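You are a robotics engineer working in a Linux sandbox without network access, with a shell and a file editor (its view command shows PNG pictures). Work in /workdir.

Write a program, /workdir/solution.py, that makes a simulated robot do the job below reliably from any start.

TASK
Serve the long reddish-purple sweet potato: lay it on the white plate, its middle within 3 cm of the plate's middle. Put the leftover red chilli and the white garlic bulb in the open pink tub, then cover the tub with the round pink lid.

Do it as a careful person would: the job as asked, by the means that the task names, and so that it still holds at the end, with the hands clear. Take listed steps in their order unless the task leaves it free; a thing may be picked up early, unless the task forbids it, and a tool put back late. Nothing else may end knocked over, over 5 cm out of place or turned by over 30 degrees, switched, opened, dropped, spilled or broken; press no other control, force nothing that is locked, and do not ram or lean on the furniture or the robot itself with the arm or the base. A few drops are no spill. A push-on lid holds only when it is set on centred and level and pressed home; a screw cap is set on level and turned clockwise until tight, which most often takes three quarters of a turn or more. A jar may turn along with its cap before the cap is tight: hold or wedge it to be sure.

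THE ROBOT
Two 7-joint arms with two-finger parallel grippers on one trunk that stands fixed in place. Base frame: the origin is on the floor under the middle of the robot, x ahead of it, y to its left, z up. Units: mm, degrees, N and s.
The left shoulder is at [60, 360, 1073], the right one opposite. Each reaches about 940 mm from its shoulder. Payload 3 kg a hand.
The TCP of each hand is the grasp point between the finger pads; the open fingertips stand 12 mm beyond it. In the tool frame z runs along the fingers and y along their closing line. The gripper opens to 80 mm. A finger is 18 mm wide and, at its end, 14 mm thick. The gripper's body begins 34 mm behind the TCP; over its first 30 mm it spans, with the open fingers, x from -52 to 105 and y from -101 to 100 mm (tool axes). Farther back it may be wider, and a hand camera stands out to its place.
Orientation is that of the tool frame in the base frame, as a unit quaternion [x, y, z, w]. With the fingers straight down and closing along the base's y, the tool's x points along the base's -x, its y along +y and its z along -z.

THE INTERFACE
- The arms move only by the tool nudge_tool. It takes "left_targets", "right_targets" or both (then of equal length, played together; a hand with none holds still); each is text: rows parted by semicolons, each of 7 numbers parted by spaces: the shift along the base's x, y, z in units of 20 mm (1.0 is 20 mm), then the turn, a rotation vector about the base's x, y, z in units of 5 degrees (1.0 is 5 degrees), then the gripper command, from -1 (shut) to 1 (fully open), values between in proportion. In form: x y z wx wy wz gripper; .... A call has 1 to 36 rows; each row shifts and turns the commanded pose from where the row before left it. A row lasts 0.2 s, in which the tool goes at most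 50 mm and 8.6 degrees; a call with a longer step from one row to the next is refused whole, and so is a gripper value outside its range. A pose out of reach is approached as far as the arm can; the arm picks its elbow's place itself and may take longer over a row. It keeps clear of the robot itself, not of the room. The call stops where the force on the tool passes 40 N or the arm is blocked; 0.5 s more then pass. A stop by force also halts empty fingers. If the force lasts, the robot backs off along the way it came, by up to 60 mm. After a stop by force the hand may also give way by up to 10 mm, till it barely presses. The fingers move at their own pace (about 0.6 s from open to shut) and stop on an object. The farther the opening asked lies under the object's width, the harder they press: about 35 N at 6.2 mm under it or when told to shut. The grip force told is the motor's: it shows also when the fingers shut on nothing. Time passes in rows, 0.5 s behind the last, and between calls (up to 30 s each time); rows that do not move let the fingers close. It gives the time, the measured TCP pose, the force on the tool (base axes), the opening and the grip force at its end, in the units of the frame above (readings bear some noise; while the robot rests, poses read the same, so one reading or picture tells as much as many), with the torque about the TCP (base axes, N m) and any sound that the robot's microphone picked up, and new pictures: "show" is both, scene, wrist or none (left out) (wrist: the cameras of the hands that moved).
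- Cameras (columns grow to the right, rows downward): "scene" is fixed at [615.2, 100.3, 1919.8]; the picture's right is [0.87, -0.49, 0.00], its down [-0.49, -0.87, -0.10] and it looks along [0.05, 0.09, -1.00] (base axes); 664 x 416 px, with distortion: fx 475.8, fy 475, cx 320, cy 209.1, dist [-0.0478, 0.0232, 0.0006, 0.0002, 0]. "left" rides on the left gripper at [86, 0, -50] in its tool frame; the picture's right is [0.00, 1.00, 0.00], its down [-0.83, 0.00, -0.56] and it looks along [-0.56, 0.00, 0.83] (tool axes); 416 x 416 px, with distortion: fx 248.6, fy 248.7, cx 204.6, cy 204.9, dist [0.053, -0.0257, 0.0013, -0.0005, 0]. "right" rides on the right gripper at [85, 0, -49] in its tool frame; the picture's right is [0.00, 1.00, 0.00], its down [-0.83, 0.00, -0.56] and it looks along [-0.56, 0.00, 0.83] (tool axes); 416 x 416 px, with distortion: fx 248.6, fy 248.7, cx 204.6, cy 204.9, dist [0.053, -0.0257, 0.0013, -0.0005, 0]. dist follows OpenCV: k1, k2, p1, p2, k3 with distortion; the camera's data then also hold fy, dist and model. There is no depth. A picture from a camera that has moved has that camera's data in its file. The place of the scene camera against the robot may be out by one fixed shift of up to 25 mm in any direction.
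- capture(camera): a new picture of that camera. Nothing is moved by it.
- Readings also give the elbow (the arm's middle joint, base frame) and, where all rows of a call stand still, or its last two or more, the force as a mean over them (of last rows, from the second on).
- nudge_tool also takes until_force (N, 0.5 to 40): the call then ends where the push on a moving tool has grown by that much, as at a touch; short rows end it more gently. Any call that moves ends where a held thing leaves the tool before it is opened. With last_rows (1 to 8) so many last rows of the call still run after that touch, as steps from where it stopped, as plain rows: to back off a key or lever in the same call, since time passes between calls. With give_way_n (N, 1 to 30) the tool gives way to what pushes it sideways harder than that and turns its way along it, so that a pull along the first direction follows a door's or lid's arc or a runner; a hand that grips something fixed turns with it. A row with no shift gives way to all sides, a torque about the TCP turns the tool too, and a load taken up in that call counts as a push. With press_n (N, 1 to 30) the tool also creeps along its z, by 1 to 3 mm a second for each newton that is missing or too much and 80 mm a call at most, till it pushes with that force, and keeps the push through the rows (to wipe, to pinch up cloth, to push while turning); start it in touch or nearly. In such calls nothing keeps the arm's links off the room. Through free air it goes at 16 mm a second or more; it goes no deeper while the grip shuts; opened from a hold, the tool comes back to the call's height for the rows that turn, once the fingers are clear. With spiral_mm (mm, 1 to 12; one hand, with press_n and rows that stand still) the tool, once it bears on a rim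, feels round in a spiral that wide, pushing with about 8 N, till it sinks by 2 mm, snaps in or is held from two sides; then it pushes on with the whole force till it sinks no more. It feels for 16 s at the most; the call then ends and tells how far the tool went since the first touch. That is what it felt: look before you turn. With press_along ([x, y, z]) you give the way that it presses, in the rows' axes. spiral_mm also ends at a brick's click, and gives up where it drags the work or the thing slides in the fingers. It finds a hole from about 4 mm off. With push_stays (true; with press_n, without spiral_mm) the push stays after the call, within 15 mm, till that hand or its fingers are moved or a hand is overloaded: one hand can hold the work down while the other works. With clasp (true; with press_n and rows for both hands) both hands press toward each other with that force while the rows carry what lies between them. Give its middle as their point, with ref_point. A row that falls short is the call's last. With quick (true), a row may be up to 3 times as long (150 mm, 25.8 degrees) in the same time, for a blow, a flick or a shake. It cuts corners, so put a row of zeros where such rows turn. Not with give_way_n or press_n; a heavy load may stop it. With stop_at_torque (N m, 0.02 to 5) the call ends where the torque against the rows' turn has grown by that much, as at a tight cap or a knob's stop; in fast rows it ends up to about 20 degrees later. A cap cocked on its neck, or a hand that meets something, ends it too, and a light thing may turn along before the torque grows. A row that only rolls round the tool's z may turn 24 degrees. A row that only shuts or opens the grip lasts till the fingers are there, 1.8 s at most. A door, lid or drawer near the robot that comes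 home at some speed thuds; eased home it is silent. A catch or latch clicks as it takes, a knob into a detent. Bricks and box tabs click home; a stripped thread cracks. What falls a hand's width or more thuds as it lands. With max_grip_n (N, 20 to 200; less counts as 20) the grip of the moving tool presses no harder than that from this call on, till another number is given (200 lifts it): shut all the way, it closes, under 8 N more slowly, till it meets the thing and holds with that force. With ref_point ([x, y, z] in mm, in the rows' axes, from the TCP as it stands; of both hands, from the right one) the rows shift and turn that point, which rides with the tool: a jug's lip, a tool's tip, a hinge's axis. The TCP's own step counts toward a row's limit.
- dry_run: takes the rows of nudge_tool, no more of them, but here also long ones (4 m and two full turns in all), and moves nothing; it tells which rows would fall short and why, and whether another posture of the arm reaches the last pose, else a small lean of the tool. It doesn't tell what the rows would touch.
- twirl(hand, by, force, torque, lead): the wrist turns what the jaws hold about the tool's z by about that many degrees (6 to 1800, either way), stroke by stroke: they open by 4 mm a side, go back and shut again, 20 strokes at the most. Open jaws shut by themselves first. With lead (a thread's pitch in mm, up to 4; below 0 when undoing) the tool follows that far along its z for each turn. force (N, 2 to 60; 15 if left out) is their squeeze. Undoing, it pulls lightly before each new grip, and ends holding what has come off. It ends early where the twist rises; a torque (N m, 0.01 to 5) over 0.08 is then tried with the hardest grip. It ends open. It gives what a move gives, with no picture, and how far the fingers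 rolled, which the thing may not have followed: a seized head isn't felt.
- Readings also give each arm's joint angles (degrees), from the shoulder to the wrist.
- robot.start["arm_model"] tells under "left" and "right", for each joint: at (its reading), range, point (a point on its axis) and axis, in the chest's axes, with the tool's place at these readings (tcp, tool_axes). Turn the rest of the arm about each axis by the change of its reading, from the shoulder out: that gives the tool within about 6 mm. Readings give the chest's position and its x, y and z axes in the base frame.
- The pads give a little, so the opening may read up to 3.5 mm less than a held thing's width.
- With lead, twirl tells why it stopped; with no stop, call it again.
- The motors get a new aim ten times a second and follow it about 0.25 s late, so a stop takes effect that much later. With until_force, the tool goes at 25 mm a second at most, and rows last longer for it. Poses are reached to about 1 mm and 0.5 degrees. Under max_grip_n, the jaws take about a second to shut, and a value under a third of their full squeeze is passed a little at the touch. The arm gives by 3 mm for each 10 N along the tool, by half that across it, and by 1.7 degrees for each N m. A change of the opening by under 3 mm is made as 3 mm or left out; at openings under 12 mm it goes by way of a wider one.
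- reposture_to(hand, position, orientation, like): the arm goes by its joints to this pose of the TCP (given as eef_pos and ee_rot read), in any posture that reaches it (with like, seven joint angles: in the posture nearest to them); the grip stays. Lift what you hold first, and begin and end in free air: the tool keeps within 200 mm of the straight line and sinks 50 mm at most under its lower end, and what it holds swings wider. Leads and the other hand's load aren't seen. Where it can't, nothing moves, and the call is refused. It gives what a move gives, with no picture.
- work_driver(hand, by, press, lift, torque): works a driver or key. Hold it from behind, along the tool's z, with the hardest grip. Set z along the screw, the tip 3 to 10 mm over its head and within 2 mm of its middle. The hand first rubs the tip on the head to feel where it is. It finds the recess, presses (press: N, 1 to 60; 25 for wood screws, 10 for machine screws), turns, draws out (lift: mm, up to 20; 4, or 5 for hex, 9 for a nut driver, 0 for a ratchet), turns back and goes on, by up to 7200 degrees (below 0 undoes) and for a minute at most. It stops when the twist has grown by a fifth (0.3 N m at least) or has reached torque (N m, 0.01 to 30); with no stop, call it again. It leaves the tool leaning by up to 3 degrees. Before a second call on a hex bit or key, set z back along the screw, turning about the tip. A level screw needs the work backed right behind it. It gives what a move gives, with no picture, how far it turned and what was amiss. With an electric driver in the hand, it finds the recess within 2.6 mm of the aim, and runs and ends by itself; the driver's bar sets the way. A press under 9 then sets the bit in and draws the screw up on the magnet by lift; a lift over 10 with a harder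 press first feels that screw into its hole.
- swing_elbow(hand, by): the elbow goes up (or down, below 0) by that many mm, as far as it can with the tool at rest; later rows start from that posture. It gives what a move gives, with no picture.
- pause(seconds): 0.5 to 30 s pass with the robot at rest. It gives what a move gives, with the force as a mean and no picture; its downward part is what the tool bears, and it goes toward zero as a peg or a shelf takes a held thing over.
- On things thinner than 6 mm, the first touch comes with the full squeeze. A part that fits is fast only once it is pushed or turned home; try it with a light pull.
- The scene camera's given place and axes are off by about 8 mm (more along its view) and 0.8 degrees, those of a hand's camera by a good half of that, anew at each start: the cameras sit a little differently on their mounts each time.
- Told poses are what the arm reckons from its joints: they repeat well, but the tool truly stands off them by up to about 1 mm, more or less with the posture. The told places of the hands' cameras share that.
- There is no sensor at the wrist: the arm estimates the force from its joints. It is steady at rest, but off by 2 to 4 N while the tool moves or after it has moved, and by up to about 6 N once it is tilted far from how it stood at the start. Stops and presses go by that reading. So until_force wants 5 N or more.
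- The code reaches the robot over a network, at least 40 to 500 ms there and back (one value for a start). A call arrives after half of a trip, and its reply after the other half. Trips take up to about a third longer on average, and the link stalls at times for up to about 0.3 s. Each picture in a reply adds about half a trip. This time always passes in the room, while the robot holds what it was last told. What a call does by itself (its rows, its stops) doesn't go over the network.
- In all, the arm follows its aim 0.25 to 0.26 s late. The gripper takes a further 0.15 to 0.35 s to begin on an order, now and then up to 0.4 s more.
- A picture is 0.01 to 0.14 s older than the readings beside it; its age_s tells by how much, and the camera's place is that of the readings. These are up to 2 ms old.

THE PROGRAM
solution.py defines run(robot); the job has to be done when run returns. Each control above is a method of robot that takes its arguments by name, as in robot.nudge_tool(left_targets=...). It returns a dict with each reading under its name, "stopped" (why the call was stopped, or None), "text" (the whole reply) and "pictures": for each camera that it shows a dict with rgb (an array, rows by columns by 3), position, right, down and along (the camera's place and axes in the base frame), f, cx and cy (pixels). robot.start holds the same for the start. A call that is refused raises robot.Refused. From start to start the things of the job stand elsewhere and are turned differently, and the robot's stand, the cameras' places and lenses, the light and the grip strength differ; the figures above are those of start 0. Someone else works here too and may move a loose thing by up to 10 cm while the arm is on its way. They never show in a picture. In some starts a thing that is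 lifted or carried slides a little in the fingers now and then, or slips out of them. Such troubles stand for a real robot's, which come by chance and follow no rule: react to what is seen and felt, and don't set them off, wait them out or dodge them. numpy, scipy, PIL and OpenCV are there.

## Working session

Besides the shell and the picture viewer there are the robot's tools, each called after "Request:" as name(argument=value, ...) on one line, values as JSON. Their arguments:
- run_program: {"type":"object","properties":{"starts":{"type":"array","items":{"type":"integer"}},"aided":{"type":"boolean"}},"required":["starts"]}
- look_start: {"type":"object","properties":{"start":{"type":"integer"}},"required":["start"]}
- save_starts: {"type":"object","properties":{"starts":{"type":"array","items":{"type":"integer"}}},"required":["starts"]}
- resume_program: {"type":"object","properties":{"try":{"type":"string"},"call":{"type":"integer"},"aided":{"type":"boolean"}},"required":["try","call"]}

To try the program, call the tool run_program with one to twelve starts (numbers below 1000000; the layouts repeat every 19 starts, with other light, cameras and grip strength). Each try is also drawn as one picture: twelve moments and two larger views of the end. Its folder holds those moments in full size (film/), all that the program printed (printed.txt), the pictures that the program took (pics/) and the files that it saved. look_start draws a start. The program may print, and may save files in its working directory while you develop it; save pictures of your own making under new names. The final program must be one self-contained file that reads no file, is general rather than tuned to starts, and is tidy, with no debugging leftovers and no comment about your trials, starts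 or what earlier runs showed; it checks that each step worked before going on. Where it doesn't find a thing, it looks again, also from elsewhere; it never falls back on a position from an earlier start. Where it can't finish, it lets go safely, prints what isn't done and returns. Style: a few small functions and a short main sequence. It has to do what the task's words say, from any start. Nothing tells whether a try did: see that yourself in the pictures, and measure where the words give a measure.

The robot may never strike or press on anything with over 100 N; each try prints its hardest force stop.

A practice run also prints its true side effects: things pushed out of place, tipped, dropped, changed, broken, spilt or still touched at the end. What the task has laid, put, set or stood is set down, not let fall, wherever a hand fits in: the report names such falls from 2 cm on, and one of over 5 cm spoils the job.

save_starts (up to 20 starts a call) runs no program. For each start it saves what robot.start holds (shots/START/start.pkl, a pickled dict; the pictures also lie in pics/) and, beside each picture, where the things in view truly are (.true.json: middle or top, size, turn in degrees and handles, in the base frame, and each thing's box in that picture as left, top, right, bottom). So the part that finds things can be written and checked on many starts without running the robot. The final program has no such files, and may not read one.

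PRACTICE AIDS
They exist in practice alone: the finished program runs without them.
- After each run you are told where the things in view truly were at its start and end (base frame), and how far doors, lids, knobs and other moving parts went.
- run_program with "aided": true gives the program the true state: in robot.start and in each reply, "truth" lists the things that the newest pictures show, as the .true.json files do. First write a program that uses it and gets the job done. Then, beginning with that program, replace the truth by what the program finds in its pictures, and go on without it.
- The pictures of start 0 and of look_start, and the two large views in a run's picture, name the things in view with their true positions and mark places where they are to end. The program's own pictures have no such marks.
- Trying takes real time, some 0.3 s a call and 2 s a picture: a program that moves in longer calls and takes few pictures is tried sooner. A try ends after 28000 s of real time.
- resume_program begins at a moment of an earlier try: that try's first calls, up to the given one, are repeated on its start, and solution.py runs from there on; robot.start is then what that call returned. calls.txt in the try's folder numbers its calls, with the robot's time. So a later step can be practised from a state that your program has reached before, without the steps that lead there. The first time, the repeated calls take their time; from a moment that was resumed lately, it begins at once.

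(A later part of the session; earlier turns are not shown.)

```bash
cd /workdir && cat mk.sh && cat src/a_head.py
```

```text
#!/bin/bash
cd /workdir/src
case $1 in
 aided) cat a_head.py z_log.py b_aided.py c_plan.py d_act.py > ../solution.py;;
 dev) cat a_head.py z_log.py b_see.py c_plan.py d_act.py > ../solution.py;;
 exp) cat a_head.py z_log.py b_aided.py c_plan.py d_act.py ../$2 > ../solution.py;;
 final) cat a_head.py b_see.py c_plan.py d_act.py | grep -v '#DBG' > ../solution.py;;
esac
cd ..; python3 -c "import solution" && wc -l solution.py
"""Serve the sweet potato on the plate, put the chilli and the garlic in the tub, and cover it.

The left arm does the work. Lengths are in mm and angles in degrees. Places are given in the
counter's frame: its origin is the top's front corner by the wall, x runs into the counter,
y along its front edge and z up. A pose is [x, y, z, lean x, lean y, spin]: the TCP, how far the
fingers lean from straight down toward x and y, and how far the hand is turned about them.
"""
from collections import namedtuple

import cv2
import numpy as np
from numpy.linalg import norm
from scipy.optimize import differential_evolution, least_squares
from scipy.spatial.transform import Rotation

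DOWN = Rotation.from_quat([0, 1, 0, 0])
UP = np.array([0, 0, 1, 0, 0, 0])
REACH = 714                                    # shoulder to wrist, arm nearly straight
CAMERA, CAMERA_AXIS = np.array([86, 0, -50]), np.array([-0.56, 0, 0.83])

COUNTER_HEIGHT, COUNTER_DEPTH, SINK_EDGE = 860, 600, 545
FURNITURE = np.array([                         # boxes to keep out of: low corner, high corner
    [[-15, -400, -99], [900, 0, 900]],         # side wall
    [[212, 0, 0], [900, 40, 110]],             # leaning chopping board, foot
    [[212, 0, 0], [900, 31, 470]],             # leaning chopping board, upper part
    [[330, 0, 405], [900, 1200, 900]],         # rack
    [[170, 0, 680], [900, 1200, 900]]], np.float32)     # wall cupboard
SIEVE = (386, 479, 310, 77, 18)                # hangs from the rack: middle, radius, half thickness

# Each thing as upright solids in a row: (place along the thing, foot radius, top radius, height).
SOLIDS = {
    "potato": [(-35, 21, 21, 42), (0, 23, 23, 42), (35, 21, 21, 42)],
    "chilli": [(along, 10, 10, 15) for along in (-43, -22, 0, 22, 43)],
    "garlic": [(0, 25, 25, 46)],
    "plate": [(0, 100, 100, 21)],
    "tub": [(0, 84, 108, 126)],
    "lid": [(0, 120, 120, 14), (0, 80, 80, 25), (0, 12, 12, 44)],
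    "mug": [(0, 41, 41, 100), (52, 12, 12, 90), (68, 12, 12, 90)],
}
TUB_INSIDE, TUB_OVAL = (77.5, 100.5, 126), 1.054
TUB_FLOOR, PLATE_FLOOR, LID_SEAT = 4, 4, 120
SUPPORTS = [("tub", 80, TUB_FLOOR), ("plate", 95, PLATE_FLOOR), ("lid", 115, 20)]
DEBUG = False #DBG

# How to take hold: the TCP's height, the opening before and while holding, the squeeze, the
# wanted shift and pitch toward the camera's side, and the leeway in shift, roll and yaw.
Grip = namedtuple("Grip", "height opening holding force shift pitch leeway")
GRIPS = {
    "potato": Grip(20, 72, (30, 56), 20, 0, 0, (10, 10, 8)),
    "chilli": Grip(0, 40, (5, 23), 20, 18, 20, (12, 3, 10)),
    "garlic": Grip(28, 72, (34, 57), 20, 0, 0, (0.5, 8, 999)),
    "lid": Grip(41, 48, (7, 27), 40, 0, 0, (1, 3, 999)),
}

APPROACH, RELEASE, TUB_RISE = 70, 12, 135
STEPS = [("potato", "plate"), ("chilli", "tub"), ("garlic", "tub"), ("lid", "tub")]
TOLERANCE = {"potato": 18, "chilli": 80, "garlic": 80, "lid": 10}
VIEWS = [((220, 340, 0), 400, -10), ((130, 220, 0), 400, -110), ((210, 340, 0), 420, -180)]
Thing = namedtuple("Thing", "place yaw")       # middle of its foot; direction of its long axis
Load = namedtuple("Load", "name thing grasp opening balls")


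class Trouble(Exception):
    """A step did not go as it should."""


# ---------------------------------------------------------------- geometry

def turn(yaw):
    return Rotation.from_rotvec(np.multiply.outer(yaw, [0, 0, 1]), degrees=True)


def unit(vectors):
    return vectors / norm(vectors, axis=-1, keepdims=True)


def bearing(vector):
    return np.degrees(np.arctan2(vector[..., 1], vector[..., 0]))


def rotation(pose):
    """The tool's orientation in a pose, or in each of many."""
    lean = pose[..., [4, 3, 3]] * [1, -1, 0]
    return Rotation.from_rotvec(lean, degrees=True) * turn(pose[..., 5]) * DOWN


def slant(poses):
    """How far the hand's camera looks away from straight down."""
    return np.degrees(np.arccos(-rotation(poses).apply(unit(CAMERA_AXIS))[:, 2]))


def pose_of(place, tool, spin_near):
    """The pose of a tool's place and orientation, with the spin that is nearest to spin_near."""
    along = tool.apply([0, 0, 1])
    lean = along[:2] * np.degrees(np.arccos(min(-along[2], 1))) / max(norm(along[:2]), 1e-9)
    spin = (rotation(np.r_[place, lean, 0]).inv() * tool).as_rotvec(degrees=True)[2]
    return np.r_[place, lean, spin_near + (180 - spin - spin_near) % 360 - 180]


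def block(sections, step):
    """Points on a block through rectangular sections (x0, x1, y0, y1, z), as balls of no size."""
    points = []
    for near, far in zip(sections, sections[1:]):
        size = np.abs([far[1] - far[0], far[3] - far[2], far[4] - near[4]])
        grid = np.stack(np.meshgrid(*[np.linspace(0, 1, int(s / step) + 2) for s in size]), -1)
        u, v, w = grid[(grid[..., :2] % 1 == 0).any(-1)].T
        x0, x1, y0, y1, z = np.outer(near, 1 - w) + np.outer(far, w)
        points.append(np.c_[x0 + u * (x1 - x0), y0 + v * (y1 - y0), z, 0 * z])
    return np.unique(np.vstack(points), axis=0)


def hand_balls(opening, step):
    """The hand as balls (x, y, z, radius) in the tool frame."""
    finger = block([(-9, 9, 0, 14, 12), (-10, 10, 0, 26, -34)], step) + [0, opening / 2, 0, 0]
    body = block([(-16, 16, -93, 93, -34), (-16, 16, -100, 100, -42), (-21, 21, -100, 100, -98)], step)
    bracket = block([(-52, -29, -16, 16, -46), (-52, -29, -16, 16, -80)], step)
    camera = [[89, 0, -63, 23], [62, 0, -77, 8], [45, 0, -85, 8]]
    flange = [[0, -93, -106, 11], [0, 50, -135, 40]] + [[0, 0, z, 45] for z in (-125, -165, -205, -250)]
    return np.vstack([finger, finger * [1, -1, 1, 1], body, bracket, camera, flange])


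def thing_balls(name, thing):
    """A thing as balls (x, y, z, radius) in the counter's frame."""
    balls = []
    for along, radius, _, height in SOLIDS[name]:
        spokes = np.arange(0, 360, 12) if radius > height else np.zeros(1)
        ring = turn(spokes).apply([radius - height / 2 if radius > height else 0, 0, height / 2])
        ring += thing.place + turn(thing.yaw).apply([along, 0, 0])
        balls.append(np.c_[ring, np.full(len(ring), height / 2)])
    return np.vstack(balls)


def placed(balls, poses):
    """The centres of balls that ride with the tool, for each pose: [axis, pose, ball]."""
    axes = rotation(poses).as_matrix().transpose(1, 0, 2).astype(np.float32)
    return axes @ balls[:, :3].T.astype(np.float32) + poses.T[:3, :, None].astype(np.float32)


def solid_gaps(points, place, foot, top, height):
    """How far points lie outside an upright solid's side, and how far above its top."""
    x, y, z = points - np.float32(place)[:, None, None]
    side = np.sqrt(x * x + y * y) - foot - (top - foot) / height * z.clip(0, height)
    return side, z - height


def distance(excess):
    """The signed distance from a body, given how far a point lies beyond each of its faces."""
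    excess = np.asarray(excess)
    return np.sqrt((excess.clip(0) ** 2).sum(0)) + np.minimum(excess.max(0), 0)


def cheapest(cost, bounds, rounds=40):
    """The values within the bounds for which cost, given many rows of values, is least."""
    found = differential_evolution(lambda values: cost(values.T), bounds, maxiter=rounds, popsize=10,
                                   tol=0, seed=0, recombination=0.9, polish=False, vectorized=True, updating="deferred")
    return found.x, found.fun
```

```bash
cd /workdir && cat src/c_plan.py
```

```text
# ---------------------------------------------------------------- planning

class Planner:
    """Chooses poses and routes that are in reach and clear of the furniture and the things."""

    FORBIDDEN = 400                            # a cost above this means a collision or no reach

    def __init__(self, shoulder):
        self.shoulder = shoulder
        self.things = {}

    def ahead(self, place):
        return bearing(place[..., :3] - self.shoulder)

    def wrist(self, poses):
        """The wrist with the elbow up: its joint, housing and forearm, its twist and its bend."""
        axes = rotation(poses).as_matrix()
        along, flange = axes[:, :, 2], poses[:, :3] - 207 * axes[:, :, 2]
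        elbow = self.shoulder + [0, 0, 200]
        for _ in range(3):
            side = unit(np.cross(elbow - flange, along))
            joint = flange + 88 * np.cross(along, side)
            stretch = norm(self.shoulder - joint, axis=1, keepdims=True)
            back = (self.shoulder - joint) / stretch
            rise = np.arccos(((stretch ** 2 + 47600) / (786 * stretch)).clip(-1, 1)) + 0.21
            forearm = np.cos(rise) * back + np.sin(rise) * unit([0, 0, 1] - back * back[:, 2:])
            elbow = joint + 384 * forearm
        twist = np.degrees(np.arctan2((axes[:, :, 0] * side).sum(1), -(axes[:, :, 1] * side).sum(1)))
        twist += 360 * np.round((poses[:, 5] - self.ahead(poses) - twist) / 360)
        bend = np.degrees(np.arcsin((forearm * np.cross(along, side)).sum(1)))
        parts = np.stack([joint, joint + 72 * side, joint + 50 * side + 110 * forearm]).T
        return parts.astype(np.float32), twist, bend

    def gaps(self, points, without):
        """The distance from each point to the nearest piece of furniture or thing."""
        x, y, z = points - np.float32(SIEVE[:3])[:, None, None]
        gaps = distance([np.sqrt(y * y + z * z) - SIEVE[3], np.abs(x) - SIEVE[4]])
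        for low, high in FURNITURE[..., None, None]:
            gaps = np.minimum(gaps, distance(np.maximum(low - points, points - high)))
        for name, thing in self.things.items():
            for along, *size in SOLIDS[name] * (name not in without):
                place = thing.place + turn(thing.yaw).apply([along, 0, 0])
                gaps = np.minimum(gaps, distance(solid_gaps(points, place, *size)))
        return gaps

    def strain(self, poses, balls, without=(), margin=20):
        """The cost of each pose: mild within margin of something, steep if it cannot be taken."""
        shape, poses = poses.shape[:-1], poses.reshape(-1, 6)
        wrist, twist, bend = self.wrist(poses)
        points = np.concatenate([placed(balls, poses), wrist], axis=2)
        radii = np.r_[balls[:, 3], 53, 53, 50].astype(np.float32)
        gap = (self.gaps(points, without) - radii).min(1)
        stretch = norm(wrist[:, :, 0].T - self.shoulder, axis=1)
        faults = np.array([1 - gap, -(points[2] - radii).min(1) - 1, stretch - REACH, 255 - stretch,
                           twist - 105, -198 - twist, 10 - bend])
        return (np.maximum(margin - gap, 0) ** 2 / 20 + 200 * faults.clip(0).sum(0)).reshape(shape)

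    def best_pose(self, poses_of, cost, ranges, purpose, rounds):
        found = [cheapest(lambda v: cost(poses_of(v), v), bounds, rounds) for bounds in ranges]
        if DEBUG: print([(f[0].round(),round(f[1],1)) for f in found]) #DBG
        values, least = min(found, key=lambda candidate: candidate[1])
        if least > self.FORBIDDEN:
            raise Trouble(f"no clear pose in reach to {purpose}")
        return poses_of(values[None])[0]

    def view(self, target, height, twist):
        """A pose that shows the target from above, with the hand turned by about twist."""
        spin, hand = self.ahead(target) + twist, hand_balls(80, 30)

        def poses_of(v):
            camera = CAMERA + np.outer(v[:, 0], CAMERA_AXIS + [0.1, 0, 0.07])
            return np.c_[target - rotation(np.c_[v[:, :3], v[:, 1:]]).apply(camera), v[:, 1:]]

        def cost(poses, v):
            return ((slant(poses) / 8) ** 2 + ((v[:, 0] - height) / 25) ** 2 + ((poses[:, 5] - spin) / 12) ** 2
                    + self.sideways(poses) + self.strain(poses, hand, margin=45))

        bounds = [(height - 90, height + 60), (-45, 45), (-45, 45), (spin - 50, spin + 50)]
        return self.best_pose(poses_of, cost, [bounds], "look", 20)

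    def sideways(self, poses):
        """The cost of leaning across the arm, which swings the wrist and the elbow about."""
        return (turn(-self.ahead(poses)).apply(poses[:, 3:] * [1, 1, 0])[:, 1] / 12) ** 2

    def grasp(self, name):
        """A pose that takes a thing by its middle, and leaves room to lift it."""
        thing, grip = self.things[name], GRIPS[name]
        axis, hand = turn(thing.yaw).apply([1, 0, 0]), hand_balls(grip.opening, 18)
        tips, body = hand[hand[:, 2] == 12], hand[hand[:, 2] < -30]
        below = [other for other, _, _ in SUPPORTS if thing.place[2] > 0 and other in self.things
                 and norm(self.things[other].place[:2] - thing.place[:2]) < 110]

        def poses_of(v):
            poses = np.c_[0 * v[:, :3], v[:, 1:]]
            camera_side = rotation(poses).apply([1, 0, 0])
            way = np.outer(np.sign(camera_side @ axis), axis)
            poses[:, 2] = np.maximum(grip.height, 1.5 - placed(tips, poses)[2].min(1))
            poses[:, :3] += thing.place + way * v[:, :1]
            return poses

        def cost(poses, v):
            axes = np.degrees(np.arcsin(rotation(poses).as_matrix().clip(-1, 1)))
            skew = np.degrees(np.arcsin((rotation(poses).apply([0, 1, 0]) @ axis).clip(-1, 1)))
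            off = np.c_[v[:, 0] - grip.shift, axes[:, 2, 1], skew] / grip.leeway
            approach = np.linspace(poses, poses + APPROACH * UP, 3)
            twist = poses[:, 5] - self.ahead(poses)
            return ((off ** 2).sum(1) + ((axes[:, 2, 0] + grip.pitch) / 15) ** 2 + ((twist + 130) / 70) ** 2
                    + (slant(poses) / 50) ** 4 + self.sideways(poses) / 4 + self.strain(poses, body, margin=12)
                    + self.strain(approach, hand, [name] + below).max(0)
                    + self.strain(poses + [-45, 10, 125, 0, 0, 0], body, margin=30))

        ahead, far = self.ahead(thing.place), 3 * grip.leeway[0]
        ranges = [[(-far, far), (-45, 50), (-45, 45), (ahead + twist, ahead + twist + 90)] for twist in (-200, -110, -20)]
        return self.best_pose(poses_of, cost, ranges, f"take the {name}", 35)

    def set_down(self, load, target, without):
        """A pose that stands the held thing on the target as it stood before, turned as suits."""
        balls = np.vstack([hand_balls(load.opening + 20, 18), load.balls])

        def poses_of(v):
            lean = turn(v[:, 0]).apply(load.grasp[3:] * [1, 1, 0])[:, :2]
            return np.c_[target + turn(v[:, 0]).apply(load.grasp[:3] - load.thing.place), lean, load.grasp[5] + v]

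        def cost(poses, v):
            way = np.linspace(poses, poses + APPROACH * UP, 3)
            return (v[:, 0] / 60) ** 2 + self.sideways(poses) / 4 + self.strain(way, balls, without).max(0)

        return self.best_pose(poses_of, cost, [[(-180, 180)]], f"set the {load.name} down", 25)

    def into_tub(self, load):
        """The pose that brings the held thing lowest in the tub: one end of the hand dips in."""
        tub, hand = self.things["tub"], hand_balls(load.opening + RELEASE, 7)
        balls = np.vstack([hand[hand[:, 2] > -140], load.balls, load.balls + [0, 0, 20, 0]])
        outline = hand_balls(load.opening + RELEASE, 30)
        to_round = np.float32(np.diag([1 / TUB_OVAL, 1, 1]) @ turn(-tub.yaw).as_matrix())

        def cost(poses, v):
            points = np.tensordot(to_round, placed(balls, v), 1)
            side, above = solid_gaps(points, [0, 0, 0], *TUB_INSIDE)
            room = (distance([-side, above]) - balls[:, 3]).min(1)
            heights = placed(load.balls, v)[2] - load.balls[:, 3] - TUB_FLOOR
            return (np.abs(heights.min(1) - 3) + heights.mean(1) / 3 + 20 * np.maximum(1 - room, 0)
                    + self.strain(np.stack([poses, poses + TUB_RISE * UP]), outline, ["tub", "chilli"], 15).max(0))

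        ahead = self.ahead(tub.place)
        ways = [[(-30, 60), (-60, 60), (40, 100), (5, 50), (-40, 35), (ahead + twist, ahead + twist + 90)]
                for twist in (-220, -170, 30)]
        return self.best_pose(lambda v: v + np.r_[tub.place, 0, 0, 0], cost, ways, "reach into the tub", 130)

    def hazard(self, poses):
        """The cost of carrying a thing high, or above a place from which it could not be fetched."""
        x, y, z = np.moveaxis(poses, -1, 0)[:3]
        beyond = np.maximum(50 - x, 0) + np.maximum(y - SINK_EDGE + 50, 0)
        if "mug" in self.things:
            beyond = beyond + np.maximum(75 - norm(poses[..., :2] - self.things["mug"].place[:2], axis=-1), 0)
        return beyond / 3 + z / 20

    def route(self, start, goal, opening, load=None):
        """Poses that lead from start to goal: straight if that is clear, else by two corners."""
        balls = np.vstack([hand_balls(opening, 30)] + ([load.balls] if load else []))
        direct = self.strain(np.linspace(start, goal, 25), balls, margin=30)
        if not load and direct.max() <= max(direct[0], direct[-1]) < self.FORBIDDEN:
            return [goal]

        def corners(v):
            ways = np.tile([start, start, goal, goal], (len(v), 1, 1))
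            ways[:, 1:3, :3] += v[:, :6].reshape(-1, 2, 3)
            ways[:, 1:3, 3:] = start[3:] + v[:, 6:, None] * (goal - start)[3:]
            return ways

        def cost(v):
            ways = corners(v)
            poses = np.linspace(ways[:, :-1], ways[:, 1:], 11)[1:]
            lengths = norm(np.diff(ways, axis=1) * [1, 1, 1, 2, 2, 2], axis=2)
            strain = self.strain(poses, balls, margin=30)
            if load:
                strain += self.hazard(poses) + np.maximum(min(start[2], goal[2]) - poses[..., 2], 0)
            return ((strain.mean(0) + 10) * lengths).sum(1) / 300 + strain.max((0, 2)) / 4

        for rounds in (20, 80):
            values, _ = cheapest(cost, [(-150, 90), (-120, 120), (-40, 170)] * 2 + [(0, 1)] * 2, rounds)
            way = corners(values[None])[0]
            strain = self.strain(np.linspace(way[:-1], way[1:], 25), balls)
            if strain.max() < strain[0, 0] + 12:
                break
        if DEBUG: print(way.round(),strain.max(0),strain[0,0],rounds) #DBG
        if strain.max() > strain[0, 0] + self.FORBIDDEN:
            raise Trouble("no clear way for the hand")
        return way[1:]
```

```bash
cd /workdir && cat src/d_act.py src/b_aided.py src/z_log.py
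```

```text
# ---------------------------------------------------------------- moving

def as_rows(places, tools, gripper):
    """The rows of nudge_tool that lead through the places and orientations of the base frame."""
    turns = (tools[1:] * tools[:-1].inv()).as_rotvec(degrees=True)
    steps = np.c_[np.diff(places, axis=0) / 20, turns / 5, np.full(len(turns), gripper)]
    return [" ".join(f"{value:.4f}" for value in step) for step in steps]


def park_right_arm(robot):
    """Draw the right hand straight back from the counter, then to its own side."""
    start = np.array(robot.start["right_eef_pos"])
    back, aside = [260, start[1], start[2]], [260, -260, 1250]
    places = np.vstack([np.linspace(start, back, 12), np.linspace(back, aside, 12)[1:]])
    robot.nudge_tool(right_targets="; ".join(as_rows(places, Rotation.identity(len(places)), 1)))


class Hand:
    """The left hand, moved in the counter's frame."""

    def __init__(self, robot, heading, corner):
        self.robot, self.heading, self.corner = robot, heading, corner
        self.shoulder = self.local(np.add(robot.start["chest position"], robot.start["arm_model"]["left"]["point"][0]))
        self.gripper = 1
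        self.read(robot.start)

    def local(self, place):
        return self.heading.inv().apply(place - self.corner)

    def read(self, reply):
        place = self.local(np.array(reply["left_eef_pos"]))
        tool = self.heading.inv() * Rotation.from_quat(reply["left_ee_rot"])
        self.pose = pose_of(place, tool, bearing(place - self.shoulder) + reply["left_joint angles"][6])
        self.opening = reply["left_opening"]
        self.last = reply #DBG

    def move(self, poses, step=35, **options):
        """Go through the poses in straight lines. Returns why the hand was stopped, or None."""
        path = [self.pose]
        for pose in poses:
            change = pose - path[-1]
            count = int(max(norm(change[:3]) / step, norm(change[3:]) / 7)) + 1
            path.extend(np.linspace(path[-1], pose, count + 1)[1:])
        path = np.array(path)
        rows = as_rows(self.heading.apply(path[:, :3]), self.heading * rotation(path), self.gripper)
        for first in range(0, len(rows), 36):
            reply = self.robot.nudge_tool(left_targets="; ".join(rows[first:first + 36]), **options)
            self.read(reply)
            if reply["stopped"]:
                break
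        log("move", self, poses[-1]) #DBG
        return reply["stopped"]

    def go(self, poses, step=35):
        """Go through free air."""
        stopped = self.move(poses, step)
        if stopped or norm(self.pose - poses[-1]) > 12:
            raise Trouble(f"the hand did not get where it was to go ({stopped or 'out of reach'})")

    def feel(self, pose):
        """Go slowly toward a pose until something is touched. Returns the way that is left."""
        self.move([pose], step=5, until_force=6)
        return norm(self.pose[:3] - pose[:3])

    def set_opening(self, opening, **options):
        self.gripper = min(opening, 80) / 40 - 1
        rows = [f"0 0 0 0 0 0 {self.gripper:.4f}"] * 3
        self.read(self.robot.nudge_tool(left_targets="; ".join(rows), **options))
        log("grip", self, self.pose) #DBG


# ---------------------------------------------------------------- the job

class Job:
    """Looks at the counter, and takes and places things on it."""

    def __init__(self, robot):
        park_right_arm(robot)
        self.hand = Hand(robot, *find_counter(robot))
        self.eye = Eye(self.hand)
        self.plan = Planner(self.hand.shoulder)
        self.things, self.load = self.plan.things, None

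    def travel(self, goal):
        way = self.plan.route(self.hand.pose, goal, self.hand.opening, self.load)
        self.hand.go(way, 25 if self.load else 35)

    def look(self):
        """Bring the places of the things in view up to date, and return their names."""
        seen = self.eye.things(self.things, self.load and self.load.name)
        self.things.update(seen)
        return seen

    def look_at(self, target, height, twist=-165):
        self.travel(self.plan.view(np.array(target, float), height, twist))
        return self.look()

    def survey(self):
        for view in VIEWS:
            self.look_at(*view)
        for name in SOLIDS:
            if name not in self.things:
                self.find(name)

    def find(self, name):
        """Look for a thing from above where it was last seen, and then from elsewhere."""
        last = [(self.things[name].place, 340)] if name in self.things else []
        for view in last + VIEWS[::-1]:
            if name in self.look_at(*view):
                return
        raise Trouble(f"the {name} is not to be seen")

    def apart(self, name, other):
        return norm(self.things[name].place[:2] - self.things[other].place[:2])

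    def approach(self, name, choose, height):
        """Go to this height above the chosen pose and look again; choose anew while the thing moves."""
        for _ in range(4):
            before, pose = self.things[name].place, choose()
            self.travel(pose + height * UP)
            self.look()
            shift = self.things[name].place - before
            if norm(shift) < 8:
                pose[:3] += shift
                self.hand.go([pose + height * UP])
                return pose
        raise Trouble(f"the {name} does not stay in its place")

    def check_hold(self, name):
        least, most = GRIPS[name].holding
        if not least < self.hand.opening < most:
            raise Trouble(f"the {name} is not in the hand")

    def pick(self, name):
        grip = GRIPS[name]
        self.hand.set_opening(grip.opening)
        grasp = self.approach(name, lambda: self.plan.grasp(name), APPROACH)
        if self.hand.feel(grasp) > 8:
            raise Trouble(f"something is in the way of the fingers at the {name}")
        self.hand.set_opening(0, max_grip_n=grip.force)
        self.check_hold(name)
        thing, grasp = self.things.pop(name), self.hand.pose
        balls = thing_balls(name, thing)
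        balls[:, :3] = rotation(grasp).inv().apply(balls[:, :3] - grasp[:3])
        self.load = Load(name, thing, grasp, self.hand.opening, balls)
        self.hand.go([grasp + 20 * UP], step=8)
        self.check_hold(name)

    def release(self, place, widen):
        load, self.load = self.load, None
        self.things[load.name] = Thing(place, load.thing.yaw + self.hand.pose[5] - load.grasp[5])
        self.hand.set_opening(self.hand.opening + widen)

    def set_on(self, goal, height):
        """Set the held thing on the middle of another."""
        def choose():
            return self.plan.set_down(self.load, self.things[goal].place + [0, 0, height], [goal])

        pose = self.approach(goal, choose, 45)
        self.check_hold(self.load.name)
        self.hand.feel(pose - 12 * UP)
        self.release(self.things[goal].place + [0, 0, height], 22)
        self.hand.go([self.hand.pose + APPROACH * UP], step=15)

    def set_into_tub(self):
        pose = self.approach("tub", lambda: self.plan.into_tub(self.load), TUB_RISE)
        self.check_hold(self.load.name)
        if self.hand.feel(pose - 2 * UP) > 12:
            raise Trouble("the hand does not get down into the tub")
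        self.release(self.things["tub"].place + [0, 0, TUB_FLOOR], RELEASE)
        self.hand.go([self.hand.pose + TUB_RISE * UP], step=10)

    def let_go(self):
        """Lower what is still held until it is borne, open the hand and draw it back."""
        if self.load and self.hand.opening > GRIPS[self.load.name].holding[0]:
            self.hand.feel(self.hand.pose - (self.hand.pose[2] - 10) * UP)
        if self.load:
            self.release(self.hand.pose[:3] * [1, 1, 0], 22)
        else:
            self.hand.set_opening(self.hand.opening + 22)
        self.hand.move([self.hand.pose + 50 * UP], step=10)

    def put(self, name, goal):
        """Bring a thing to its goal, and see that it is there; try again after a mishap."""
        for _ in range(5):
            try:
                self.pick(name)
                if goal == "plate":
                    self.set_on(goal, PLATE_FLOOR)
                elif name == "lid":
                    self.set_on(goal, LID_SEAT)
                else:
                    self.set_into_tub()
            except Trouble as trouble:
                print(f"Trying again: {trouble}.")
                self.let_go()
            self.find(name)
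            if self.apart(name, goal) < TOLERANCE[name]:
                return
        raise Trouble(f"the {name} would not go to the {goal}")


def run(robot):
    job, steps = Job(robot), list(STEPS)
    try:
        job.survey()
        while steps:
            job.put(*steps[0])
            steps.pop(0)
        job.look_at(*VIEWS[-1])
    except Trouble as trouble:
        print(f"Stopped because {trouble}. Not done:", ", ".join(f"{name} to {goal}" for name, goal in steps))
    finish(job) #DBG

import pickle
np.set_printoptions(precision=1,suppress=True,linewidth=200)
NAMES={'sweet potato':'potato','chilli':'chilli','garlic':'garlic','plate':'plate','washing tub':'tub','tub lid':'lid','mug':'mug'}
def find_counter(robot):
    r=robot.capture(camera='scene')
    T=[t for t in robot.start['truth']+r['truth'] if t['name']=='washing tub'][0]
    h=turn(T['yaw']+90);RECORD.append(('scene',r['pictures']['scene']['position'],r['truth'],None))
    return h,np.array(T['centre'])-h.apply([337,159,63])
class Eye:
    def __init__(s,hand): s.hand=hand;s.prev={}
    def things(s,known,held):
        r=s.hand.robot.capture(camera='left');out={}
        RECORD.append(('left',r['pictures']['left']['position'],r['truth'],(held,s.hand.opening,s.hand.pose,dict((k,tuple(v)) for k,v in known.items()))))
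        for t in r['truth']:
            n=NAMES.get(t['name'])
            if n and n!=held and 'centre' in t:
                p=s.hand.local(np.array(t['centre']));p[2]-=t['size'][2]/2
                if p[2]<2.5:p[2]=0
                out[n]=Thing(p,t.get('yaw',0)-s.hand.heading.as_rotvec(degrees=True)[2])
                if n in known and norm(known[n].place-p)>5: LOG.append(f'   SEEN {n} {p} was {known[n].place} tilt {t.get("tilt")}');print(LOG[-1])
        return out

import pickle
np.set_printoptions(precision=1,suppress=True,linewidth=200)
LOG=[];RECORD=[]
def log(what,h,want):
    r=h.last
    LOG.append(f"{r['time']:.1f} {what} {h.pose} err {h.pose-want} F {r['left_contact_force']} q {np.round(r['left_joint angles'])} op {h.opening} {r['stopped'] or ''}")
def finish(job):
    open('log.txt','w').write('\n'.join(LOG));pickle.dump(RECORD,open('record.pkl','wb'))
```

```bash
cd /workdir && cat e1.py; cat runs/010_start11/printed.txt | head -60; cat lib.py; cat fake.py
```

```text
def run(robot):
    job=Job(robot);h=job.hand;P=job.plan
    def swing():
        e0=np.array(h.last['left_elbow']);p0=h.pose.copy();t0=h.last['time'];q0=np.round(h.last['left_joint angles'])
        r=robot.swing_elbow(hand='left',by=300);h.read(r)
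        w=P.wrist(h.pose[None])
        print('swing',q0,'->',np.round(r['left_joint angles']),np.array(r['left_elbow'])-e0,'dp',h.pose-p0,'t %.1f'%(r['time']-t0),r['stopped'],'model',w[1],w[2]); return r
    for v in VIEWS:
        job.look_at(*v);r=swing()
    print(r['text'][:600])
    out=[]
    for lx,ly,sp,x,y in POSES:
        job.look_at(P.things['tub'].place,340);swing()
        tub=P.things['tub'];h.set_opening(30)
        pose=np.r_[tub.place+[x,y,60],lx,ly,sp]
        job.travel(pose+130*UP);swing();h.go([pose+50*UP],step=15);h.feel(pose-15*UP);p1=h.pose.copy();F=h.last['left_contact_force']
        h.go([h.pose+4*UP]);p2=h.pose.copy();job.look();t1=P.things['tub'].place.copy()
        h.set_opening(80);op=h.opening;job.look();t2=P.things['tub'].place.copy()
        h.set_opening(20);h.go([h.pose+130*UP],step=15)
        print('PROBE',p1,F,'tub',tub.place,t1,t2,'stall',op);out.append((p1,p2,tub,t1,t2,op))
    pickle.dump(out,open('probe.pkl','wb'));finish(job)
POSES=[(19,-27,-165,12,-45),(17,26,-201,10,45),(28,-10,-115,36,-24),(25,-32,-180,3,-48),(10,-30,-165,0,-46),(30,-22,-150,25,-38),(25,0,-90,42,-8)]
swing [ 7. 11. -1. 84. -6. 97. -9.] -> [ 7. 11. -1. 85. -6. 97. -9.] [0. 0. 0.] dp [-0.4 -0.6 -0.6 -0.  -0.   0.1] t 1.3 None model [-8.9] [83.2]
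swing [ 18. -19.   6. 127. -22.  62. -99.] -> [ 18. -19.   6. 127. -22.  62. -98.] [0. 0. 0.] dp [ 0.   0.   0.3 -0.1  0.2  0.3] t 1.3 None model [-96.7] [62.8]
swing [  26.  -30.  -22.  141.  -20.   34. -165.] -> [  12.  -28.   -9.  142.   -8.   33. -174.] [ -4.  -41.    6.1] dp [-0.1 -0.3 -0.4 -0.1  0.1  0.2] t 1.6 None model [-180.1] [32.4]
time: 18.9
left_eef_pos: [557.7, 339.8, 1190.5]
left_ee_rot: [0.956, -0.017, 0.293, 0.009]
left_contact_force: [-0.9, -2.4, 0.0]
left_ft_torque: [0.07, 0.05, 0.16]
left_opening: 79.9
left_grasp_force: 0.0
left_joint angles: [11.8, -28.4, -9.0, 141.5, -7.8, 32.6, -174.1]
left_elbow: [-14.1, 389.0, 1390.0]
left hand out of reach, approached as far as the arm can: row 1
right_eef_pos: [260.0, -260.0, 1249.7]
right_ee_rot: [0.0, 1.0, 0.0, 0.0]
right_contact_force: [-0.1, -0.3, 0.2]
right_ft_torque: [0.05, -0.09, -0.02]
right_opening: 79.9
right_grasp_force: 0.0
right_joint angles: [39.9, -59.4, -6
swing [  17.    5.   -0.  119.  -14.   22. -157.] -> [  17.    5.   -0.  119.  -14.   22. -157.] [-1.  -0.2  1. ] dp [ 0.   0.1  0.3  0.1 -0.2 -0.1] t 1.3 None model [-157.1] [22.]
swing [   7.   30.   12.   88.   24.   38. -166.] -> [   7.   30.   12.   88.   24.   38. -166.] [0. 0. 0.] dp [ 0.1 -0.9 -1.   0.1  0.2 -0.1] t 1.0 None model [-170.] [39.9]
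   SEEN tub [314. 164.   0.] was [337. 159.   0.] tilt 0
   SEEN tub [316. 153.   0.] was [314. 164.   0.] tilt 2
PROBE [ 349.2  113.9   67.9   19.4  -26.5 -165. ] [-0.3, -1.3, 2.3] tub [337. 159.   0.] [314. 164.   0.] [316. 153.   0.] stall 75.4
swing [  11.    2.    6.  122.  -12.   22. -159.] -> [  11.    2.    6.  122.  -11.   23. -159.] [0. 0. 0.] dp [ 0.4 -0.3 -0.1 -0.1  0.   0.1] t 1.4 None model [-159.] [22.6]
swing [  19.   30.    0.   84.  -34.   63. -166.] -> [  19.   30.    0.   84.  -34.   63. -166.] [0. 0. 0.] dp [-0.4  0.1  0.   0.1 -0.   0.1] t 1.0 None model [-166.2] [62.9]
   SEEN tub [314. 165.   0.] was [316. 153.   0.] tilt 1
PROBE [ 327.8  199.9   57.3   16.8   26.1 -201.3] [-0.2, -2.2, 0.8] tub [317. 154.   0.] [316. 153.   0.] [314. 165.   0.] stall 79.9
swing [  10.    2.    6.  123.  -12.   22. -158.] -> [  10.    2.    6.  122.  -12.   23. -158.] [0. 0. 0.] dp [ 0.1 -0.1  0.3 -0.1  0.1 -0.1] t 1.3 None model [-158.4] [22.7]
swing [ 16.  27.   1.  94.   2.  29. -99.] -> [ 16.  27.   1.  94.   2.  29. -99.] [-0.8  1.3  0. ] dp [-0.5  0.8  0.3 -0.1  0.1 -0.2] t 1.0 None model [-100.] [28.8]
PROBE [ 350.8  136.7   57.    28.2  -10.2 -115. ] [0.1, -1.9, 2.1] tub [314. 161.   0.] [311. 164.   0.] [313. 163.   0.] stall 75.8
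swing [   8.    2.    9.  122.  -13.   23. -157.] -> [   8.    2.    9.  122.  -13.   23. -157.] [0. 0. 0.] dp [0.  1.1 0.6 0.1 0.1 0.2] t 1.3 None model [-158.] [22.9]
swing [  -1.   24.   22.  102.   34.   25. -191.] -> [  -1.   24.   22.  102.   34.   25. -191.] [0. 0. 0.] dp [-0.1  0.5 -1.   0.   0.   0.1] t 1.0 None model [-198.3] [29.3]
   SEEN tub [310. 168.   0.] was [312. 163.   0.] tilt 0
PROBE [ 315.3  114.8   69.    24.7  -31.8 -180.4] [0.1, -2.1, 1.9] tub [312. 163.   0.] [310. 168.   0.] [310. 165.   0.] stall 73.4
swing [  -3.    1.   20.  124.  -14.   22. -155.] -> [  -3.    2.   20.  123.  -13.   22. -156.] [0. 0. 0.] dp [ 0.1 -0.3  0.3 -0.1 -0.1 -0. ] t 1.3 None model [-156.7] [22.]
swing [  -5.   28.   24.   93.   22.   46. -164.] -> [  -5.   28.   24.   93.   22.   46. -164.] [1.  0.1 0. ] dp [ 0.3  0.1 -0.2 -0.1 -0.   0. ] t 1.0 None model [-170.8] [50.]
   SEEN tub [307. 174.   0.] was [310. 168.   0.] tilt 0
PROBE [ 311.2  121.7   54.9   10.2  -30.4 -164.9] [-0.7, -1.5, 0.8] tub [310. 168.   0.] [307. 174.   0.] [307. 172.   0.] stall 70.8
swing [  -4.    0.   20.  125.  -12.   22. -158.] -> [  -4.    0.   20.  125.  -12.   22. -158.] [0. 0. 0.] dp [ 0.1 -0.1 -0.1 -0.1 -0.1  0. ] t 1.4 None model [-158.7] [21.7]
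swing [  -4.   26.   24.  103.   10.   19. -144.] -> [  -4.   26.   24.  103.   10.   19. -144.] [0. 0. 0.] dp [ 0.3  0.3 -0.8  0.1  0.1 -0.1] t 1.0 None model [-157.6] [22.]
   SEEN tub [302. 179.   0.] was [307. 173.   0.] tilt 0
PROBE [ 332.   134.6   59.    29.9  -22.1 -150.2] [-0.8, -3.1, 1.6] tub [307. 173.   0.] [302. 179.   0.] [301. 178.   0.] stall 73.7
swing [  -6.   -1.   21.  126.  -11.   22. -158.] -> [  -6.   -1.   21.  126.  -11.   22. -158.] [0. 0. 0.] dp [-0.4 -1.2  0.2  0.  -0.1  0.1] t 1.3 None model [-157.5] [22.1]
swing [  9.  26.   8.  93. -17.  38. -63.] -> [  9.  26.   8.  93. -17.  38. -64.] [0. 0. 0.] dp [-0.2 -0.3  0.   0.1  0.  -0.2] t 1.0 None model [-66.7] [37.]
PROBE [343.7 169.3  60.2  25.3  -0.5 -89.8] [-0.5, -2.0, 0.6] tub [301. 178.   0.] [302. 179.   0.] [305. 179.   0.] stall 78.7
Traceback (most recent call last):
  File "solution.py", line 615, in run
    pickle.dump(out,open('probe.pkl','wb'));finish(job)
    ~~~~~~~~~~~^^^^^^^^^^^^^^^^^^^^^^^^^^^^
_pickle.PicklingError: Can't pickle <class '<run_path>.Thing'>: import of module '<run_path>' failed
import pickle,json,numpy as np,cv2
from PIL import Image
from scipy.spatial.transform import Rotation as Rot
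np.set_printoptions(precision=1,suppress=True,linewidth=200)
def start(i): return pickle.load(open(f'/workdir/shots/{i}/start.pkl','rb'))
def truth(i):
    T={}
    for c in ('scene','left','right'):
        for t in json.load(open(f'/workdir/shots/{i}/pics/000_{c}.true.json'))['things']: T[t['name']]=t
    return T
def loadpic(p):
    d=json.load(open(p[:-4]+'.json')); d={k:(np.array(v) if isinstance(v,list) else v) for k,v in d.items()}
    d['rgb']=np.array(Image.open(p).convert('RGB')); return d
def KR(p):
    return np.array([[p['f'],0,p['cx']],[0,p.get('fy',p['f']),p['cy']],[0,0,1.]]),np.array([p['right'],p['down'],p['along']]),np.array(p.get('dist',np.zeros(5)),float)
def proj(p,X):
    K,R,d=KR(p); Y=(np.asarray(X,float).reshape(-1,3)-p['position'])@R.T
    return cv2.projectPoints(Y,np.zeros(3),np.zeros(3),K,d)[0].reshape(-1,2)
def rays(p,uv):
    K,R,d=KR(p); n=cv2.undistortPoints(np.asarray(uv,float).reshape(-1,1,2),K,d).reshape(-1,2)
    v=np.c_[n,np.ones(len(n))]@R; return v/np.linalg.norm(v,axis=1,keepdims=True)
def onz(p,uv,z):
    v=rays(p,uv); return p['position']+v*((z-p['position'][2])/v[:,2])[:,None]
def room(i):
    "R,t: base = R@room+t with room = start 0 frame"
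    T=truth(i)['washing tub']; R=Rot.from_euler('z',T['yaw']+90,degrees=True).as_matrix()
    return R,np.array(T['centre'])-R@np.array([880,55,923.])
def tri(obs):
    A=np.zeros((3,3));b=np.zeros(3);L=[]
    for p,uv,(R,t) in obs:
        v=R.T@rays(p,[uv])[0]; o=R.T@(p['position']-t); M=np.eye(3)-np.outer(v,v); A+=M;b+=M@o;L.append((M,o))
    X=np.linalg.solve(A,b); return X,[round(float(np.linalg.norm(M@(X-o))),1) for M,o in L]
"kinematic stand-in for the robot"
import sys,time,importlib,kin
from lib import *
import solution as S
class Fake:
    class Refused(Exception):pass
    def __init__(s,i):
        s.start=start(i);T={}
        for j in (i%19,i%19+19):
            T.update({k:v for k,v in truth(j).items() if 'centre' in v})
        R,t=room(i);h=np.degrees(np.arctan2(R[1,0],R[0,0]))
        T['mug']=dict(name='mug',centre=R@[750,263,910]+t,size=[119,80,100],yaw=60+h)
        s.T=T;s.start['truth']=list(T.values());s.K=kin.Kin(s.start);s.q=np.radians(s.start['left_joint angles'])
        s.p=np.array(s.start['left_eef_pos']);s.R=Rot.from_quat(s.start['left_ee_rot']);s.op=80;s.held=None;s.t=0;s.qmin=s.q.copy();s.qmax=s.q.copy()
    def reply(s):
        return {'left_eef_pos':s.p.copy(),'left_ee_rot':s.R.as_quat(),'left_joint angles':np.degrees(s.q),'left_opening':s.op,'stopped':None,'time':s.t,'left_contact_force':[0,0,0],'truth':list(s.T.values()),'pictures':{c:{'position':0} for c in('left','scene')}}
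    def capture(s,camera): return s.reply()
    def nudge_tool(s,left_targets=None,right_targets=None,**k):
        for r in (left_targets.split(';') if left_targets else []):
            v=np.array(r.split(),float);assert np.linalg.norm(v[:3])<=2.5 and np.linalg.norm(v[3:6])<=1.72
            s.p=s.p+20*v[:3];s.R=Rot.from_rotvec(5*v[3:6],degrees=True)*s.R;s.q=s.K.ik(s.q,s.p,s.R.as_matrix(),n=3);s.t+=.2
            s.qmin=np.minimum(s.qmin,s.q);s.qmax=np.maximum(s.qmax,s.q)
            op=40*(v[6]+1)
            if op==0 and not s.held:
                s.held=min(('sweet potato','chilli','garlic','tub lid'),key=lambda n:np.linalg.norm(s.T[n]['centre']-s.p));s.op={'s':45,'c':14,'g':46,'t':20}[s.held[0]];s.rel=s.R.inv().apply(s.T[s.held]['centre']-s.p)
            elif op>0:
                if s.held: s.T[s.held]['centre'][2]=860+s.T[s.held]['size'][2]/2+(120 if s.held=='tub lid' else 4)
                s.held=None;s.op=op
            if s.held: s.T[s.held]['centre']=s.p+s.R.apply(s.rel)
        return s.reply()
if __name__=='__main__':
  for i in map(int,sys.argv[1:]):
    S.DEBUG=len(sys.argv)<4;t=time.time();F=Fake(i);S.LOG.clear();S.run(F);print(i,'cpu %.0f sim %.0f'%(time.time()-t,F.t),np.degrees(F.qmin).round(),np.degrees(F.qmax).round())
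```

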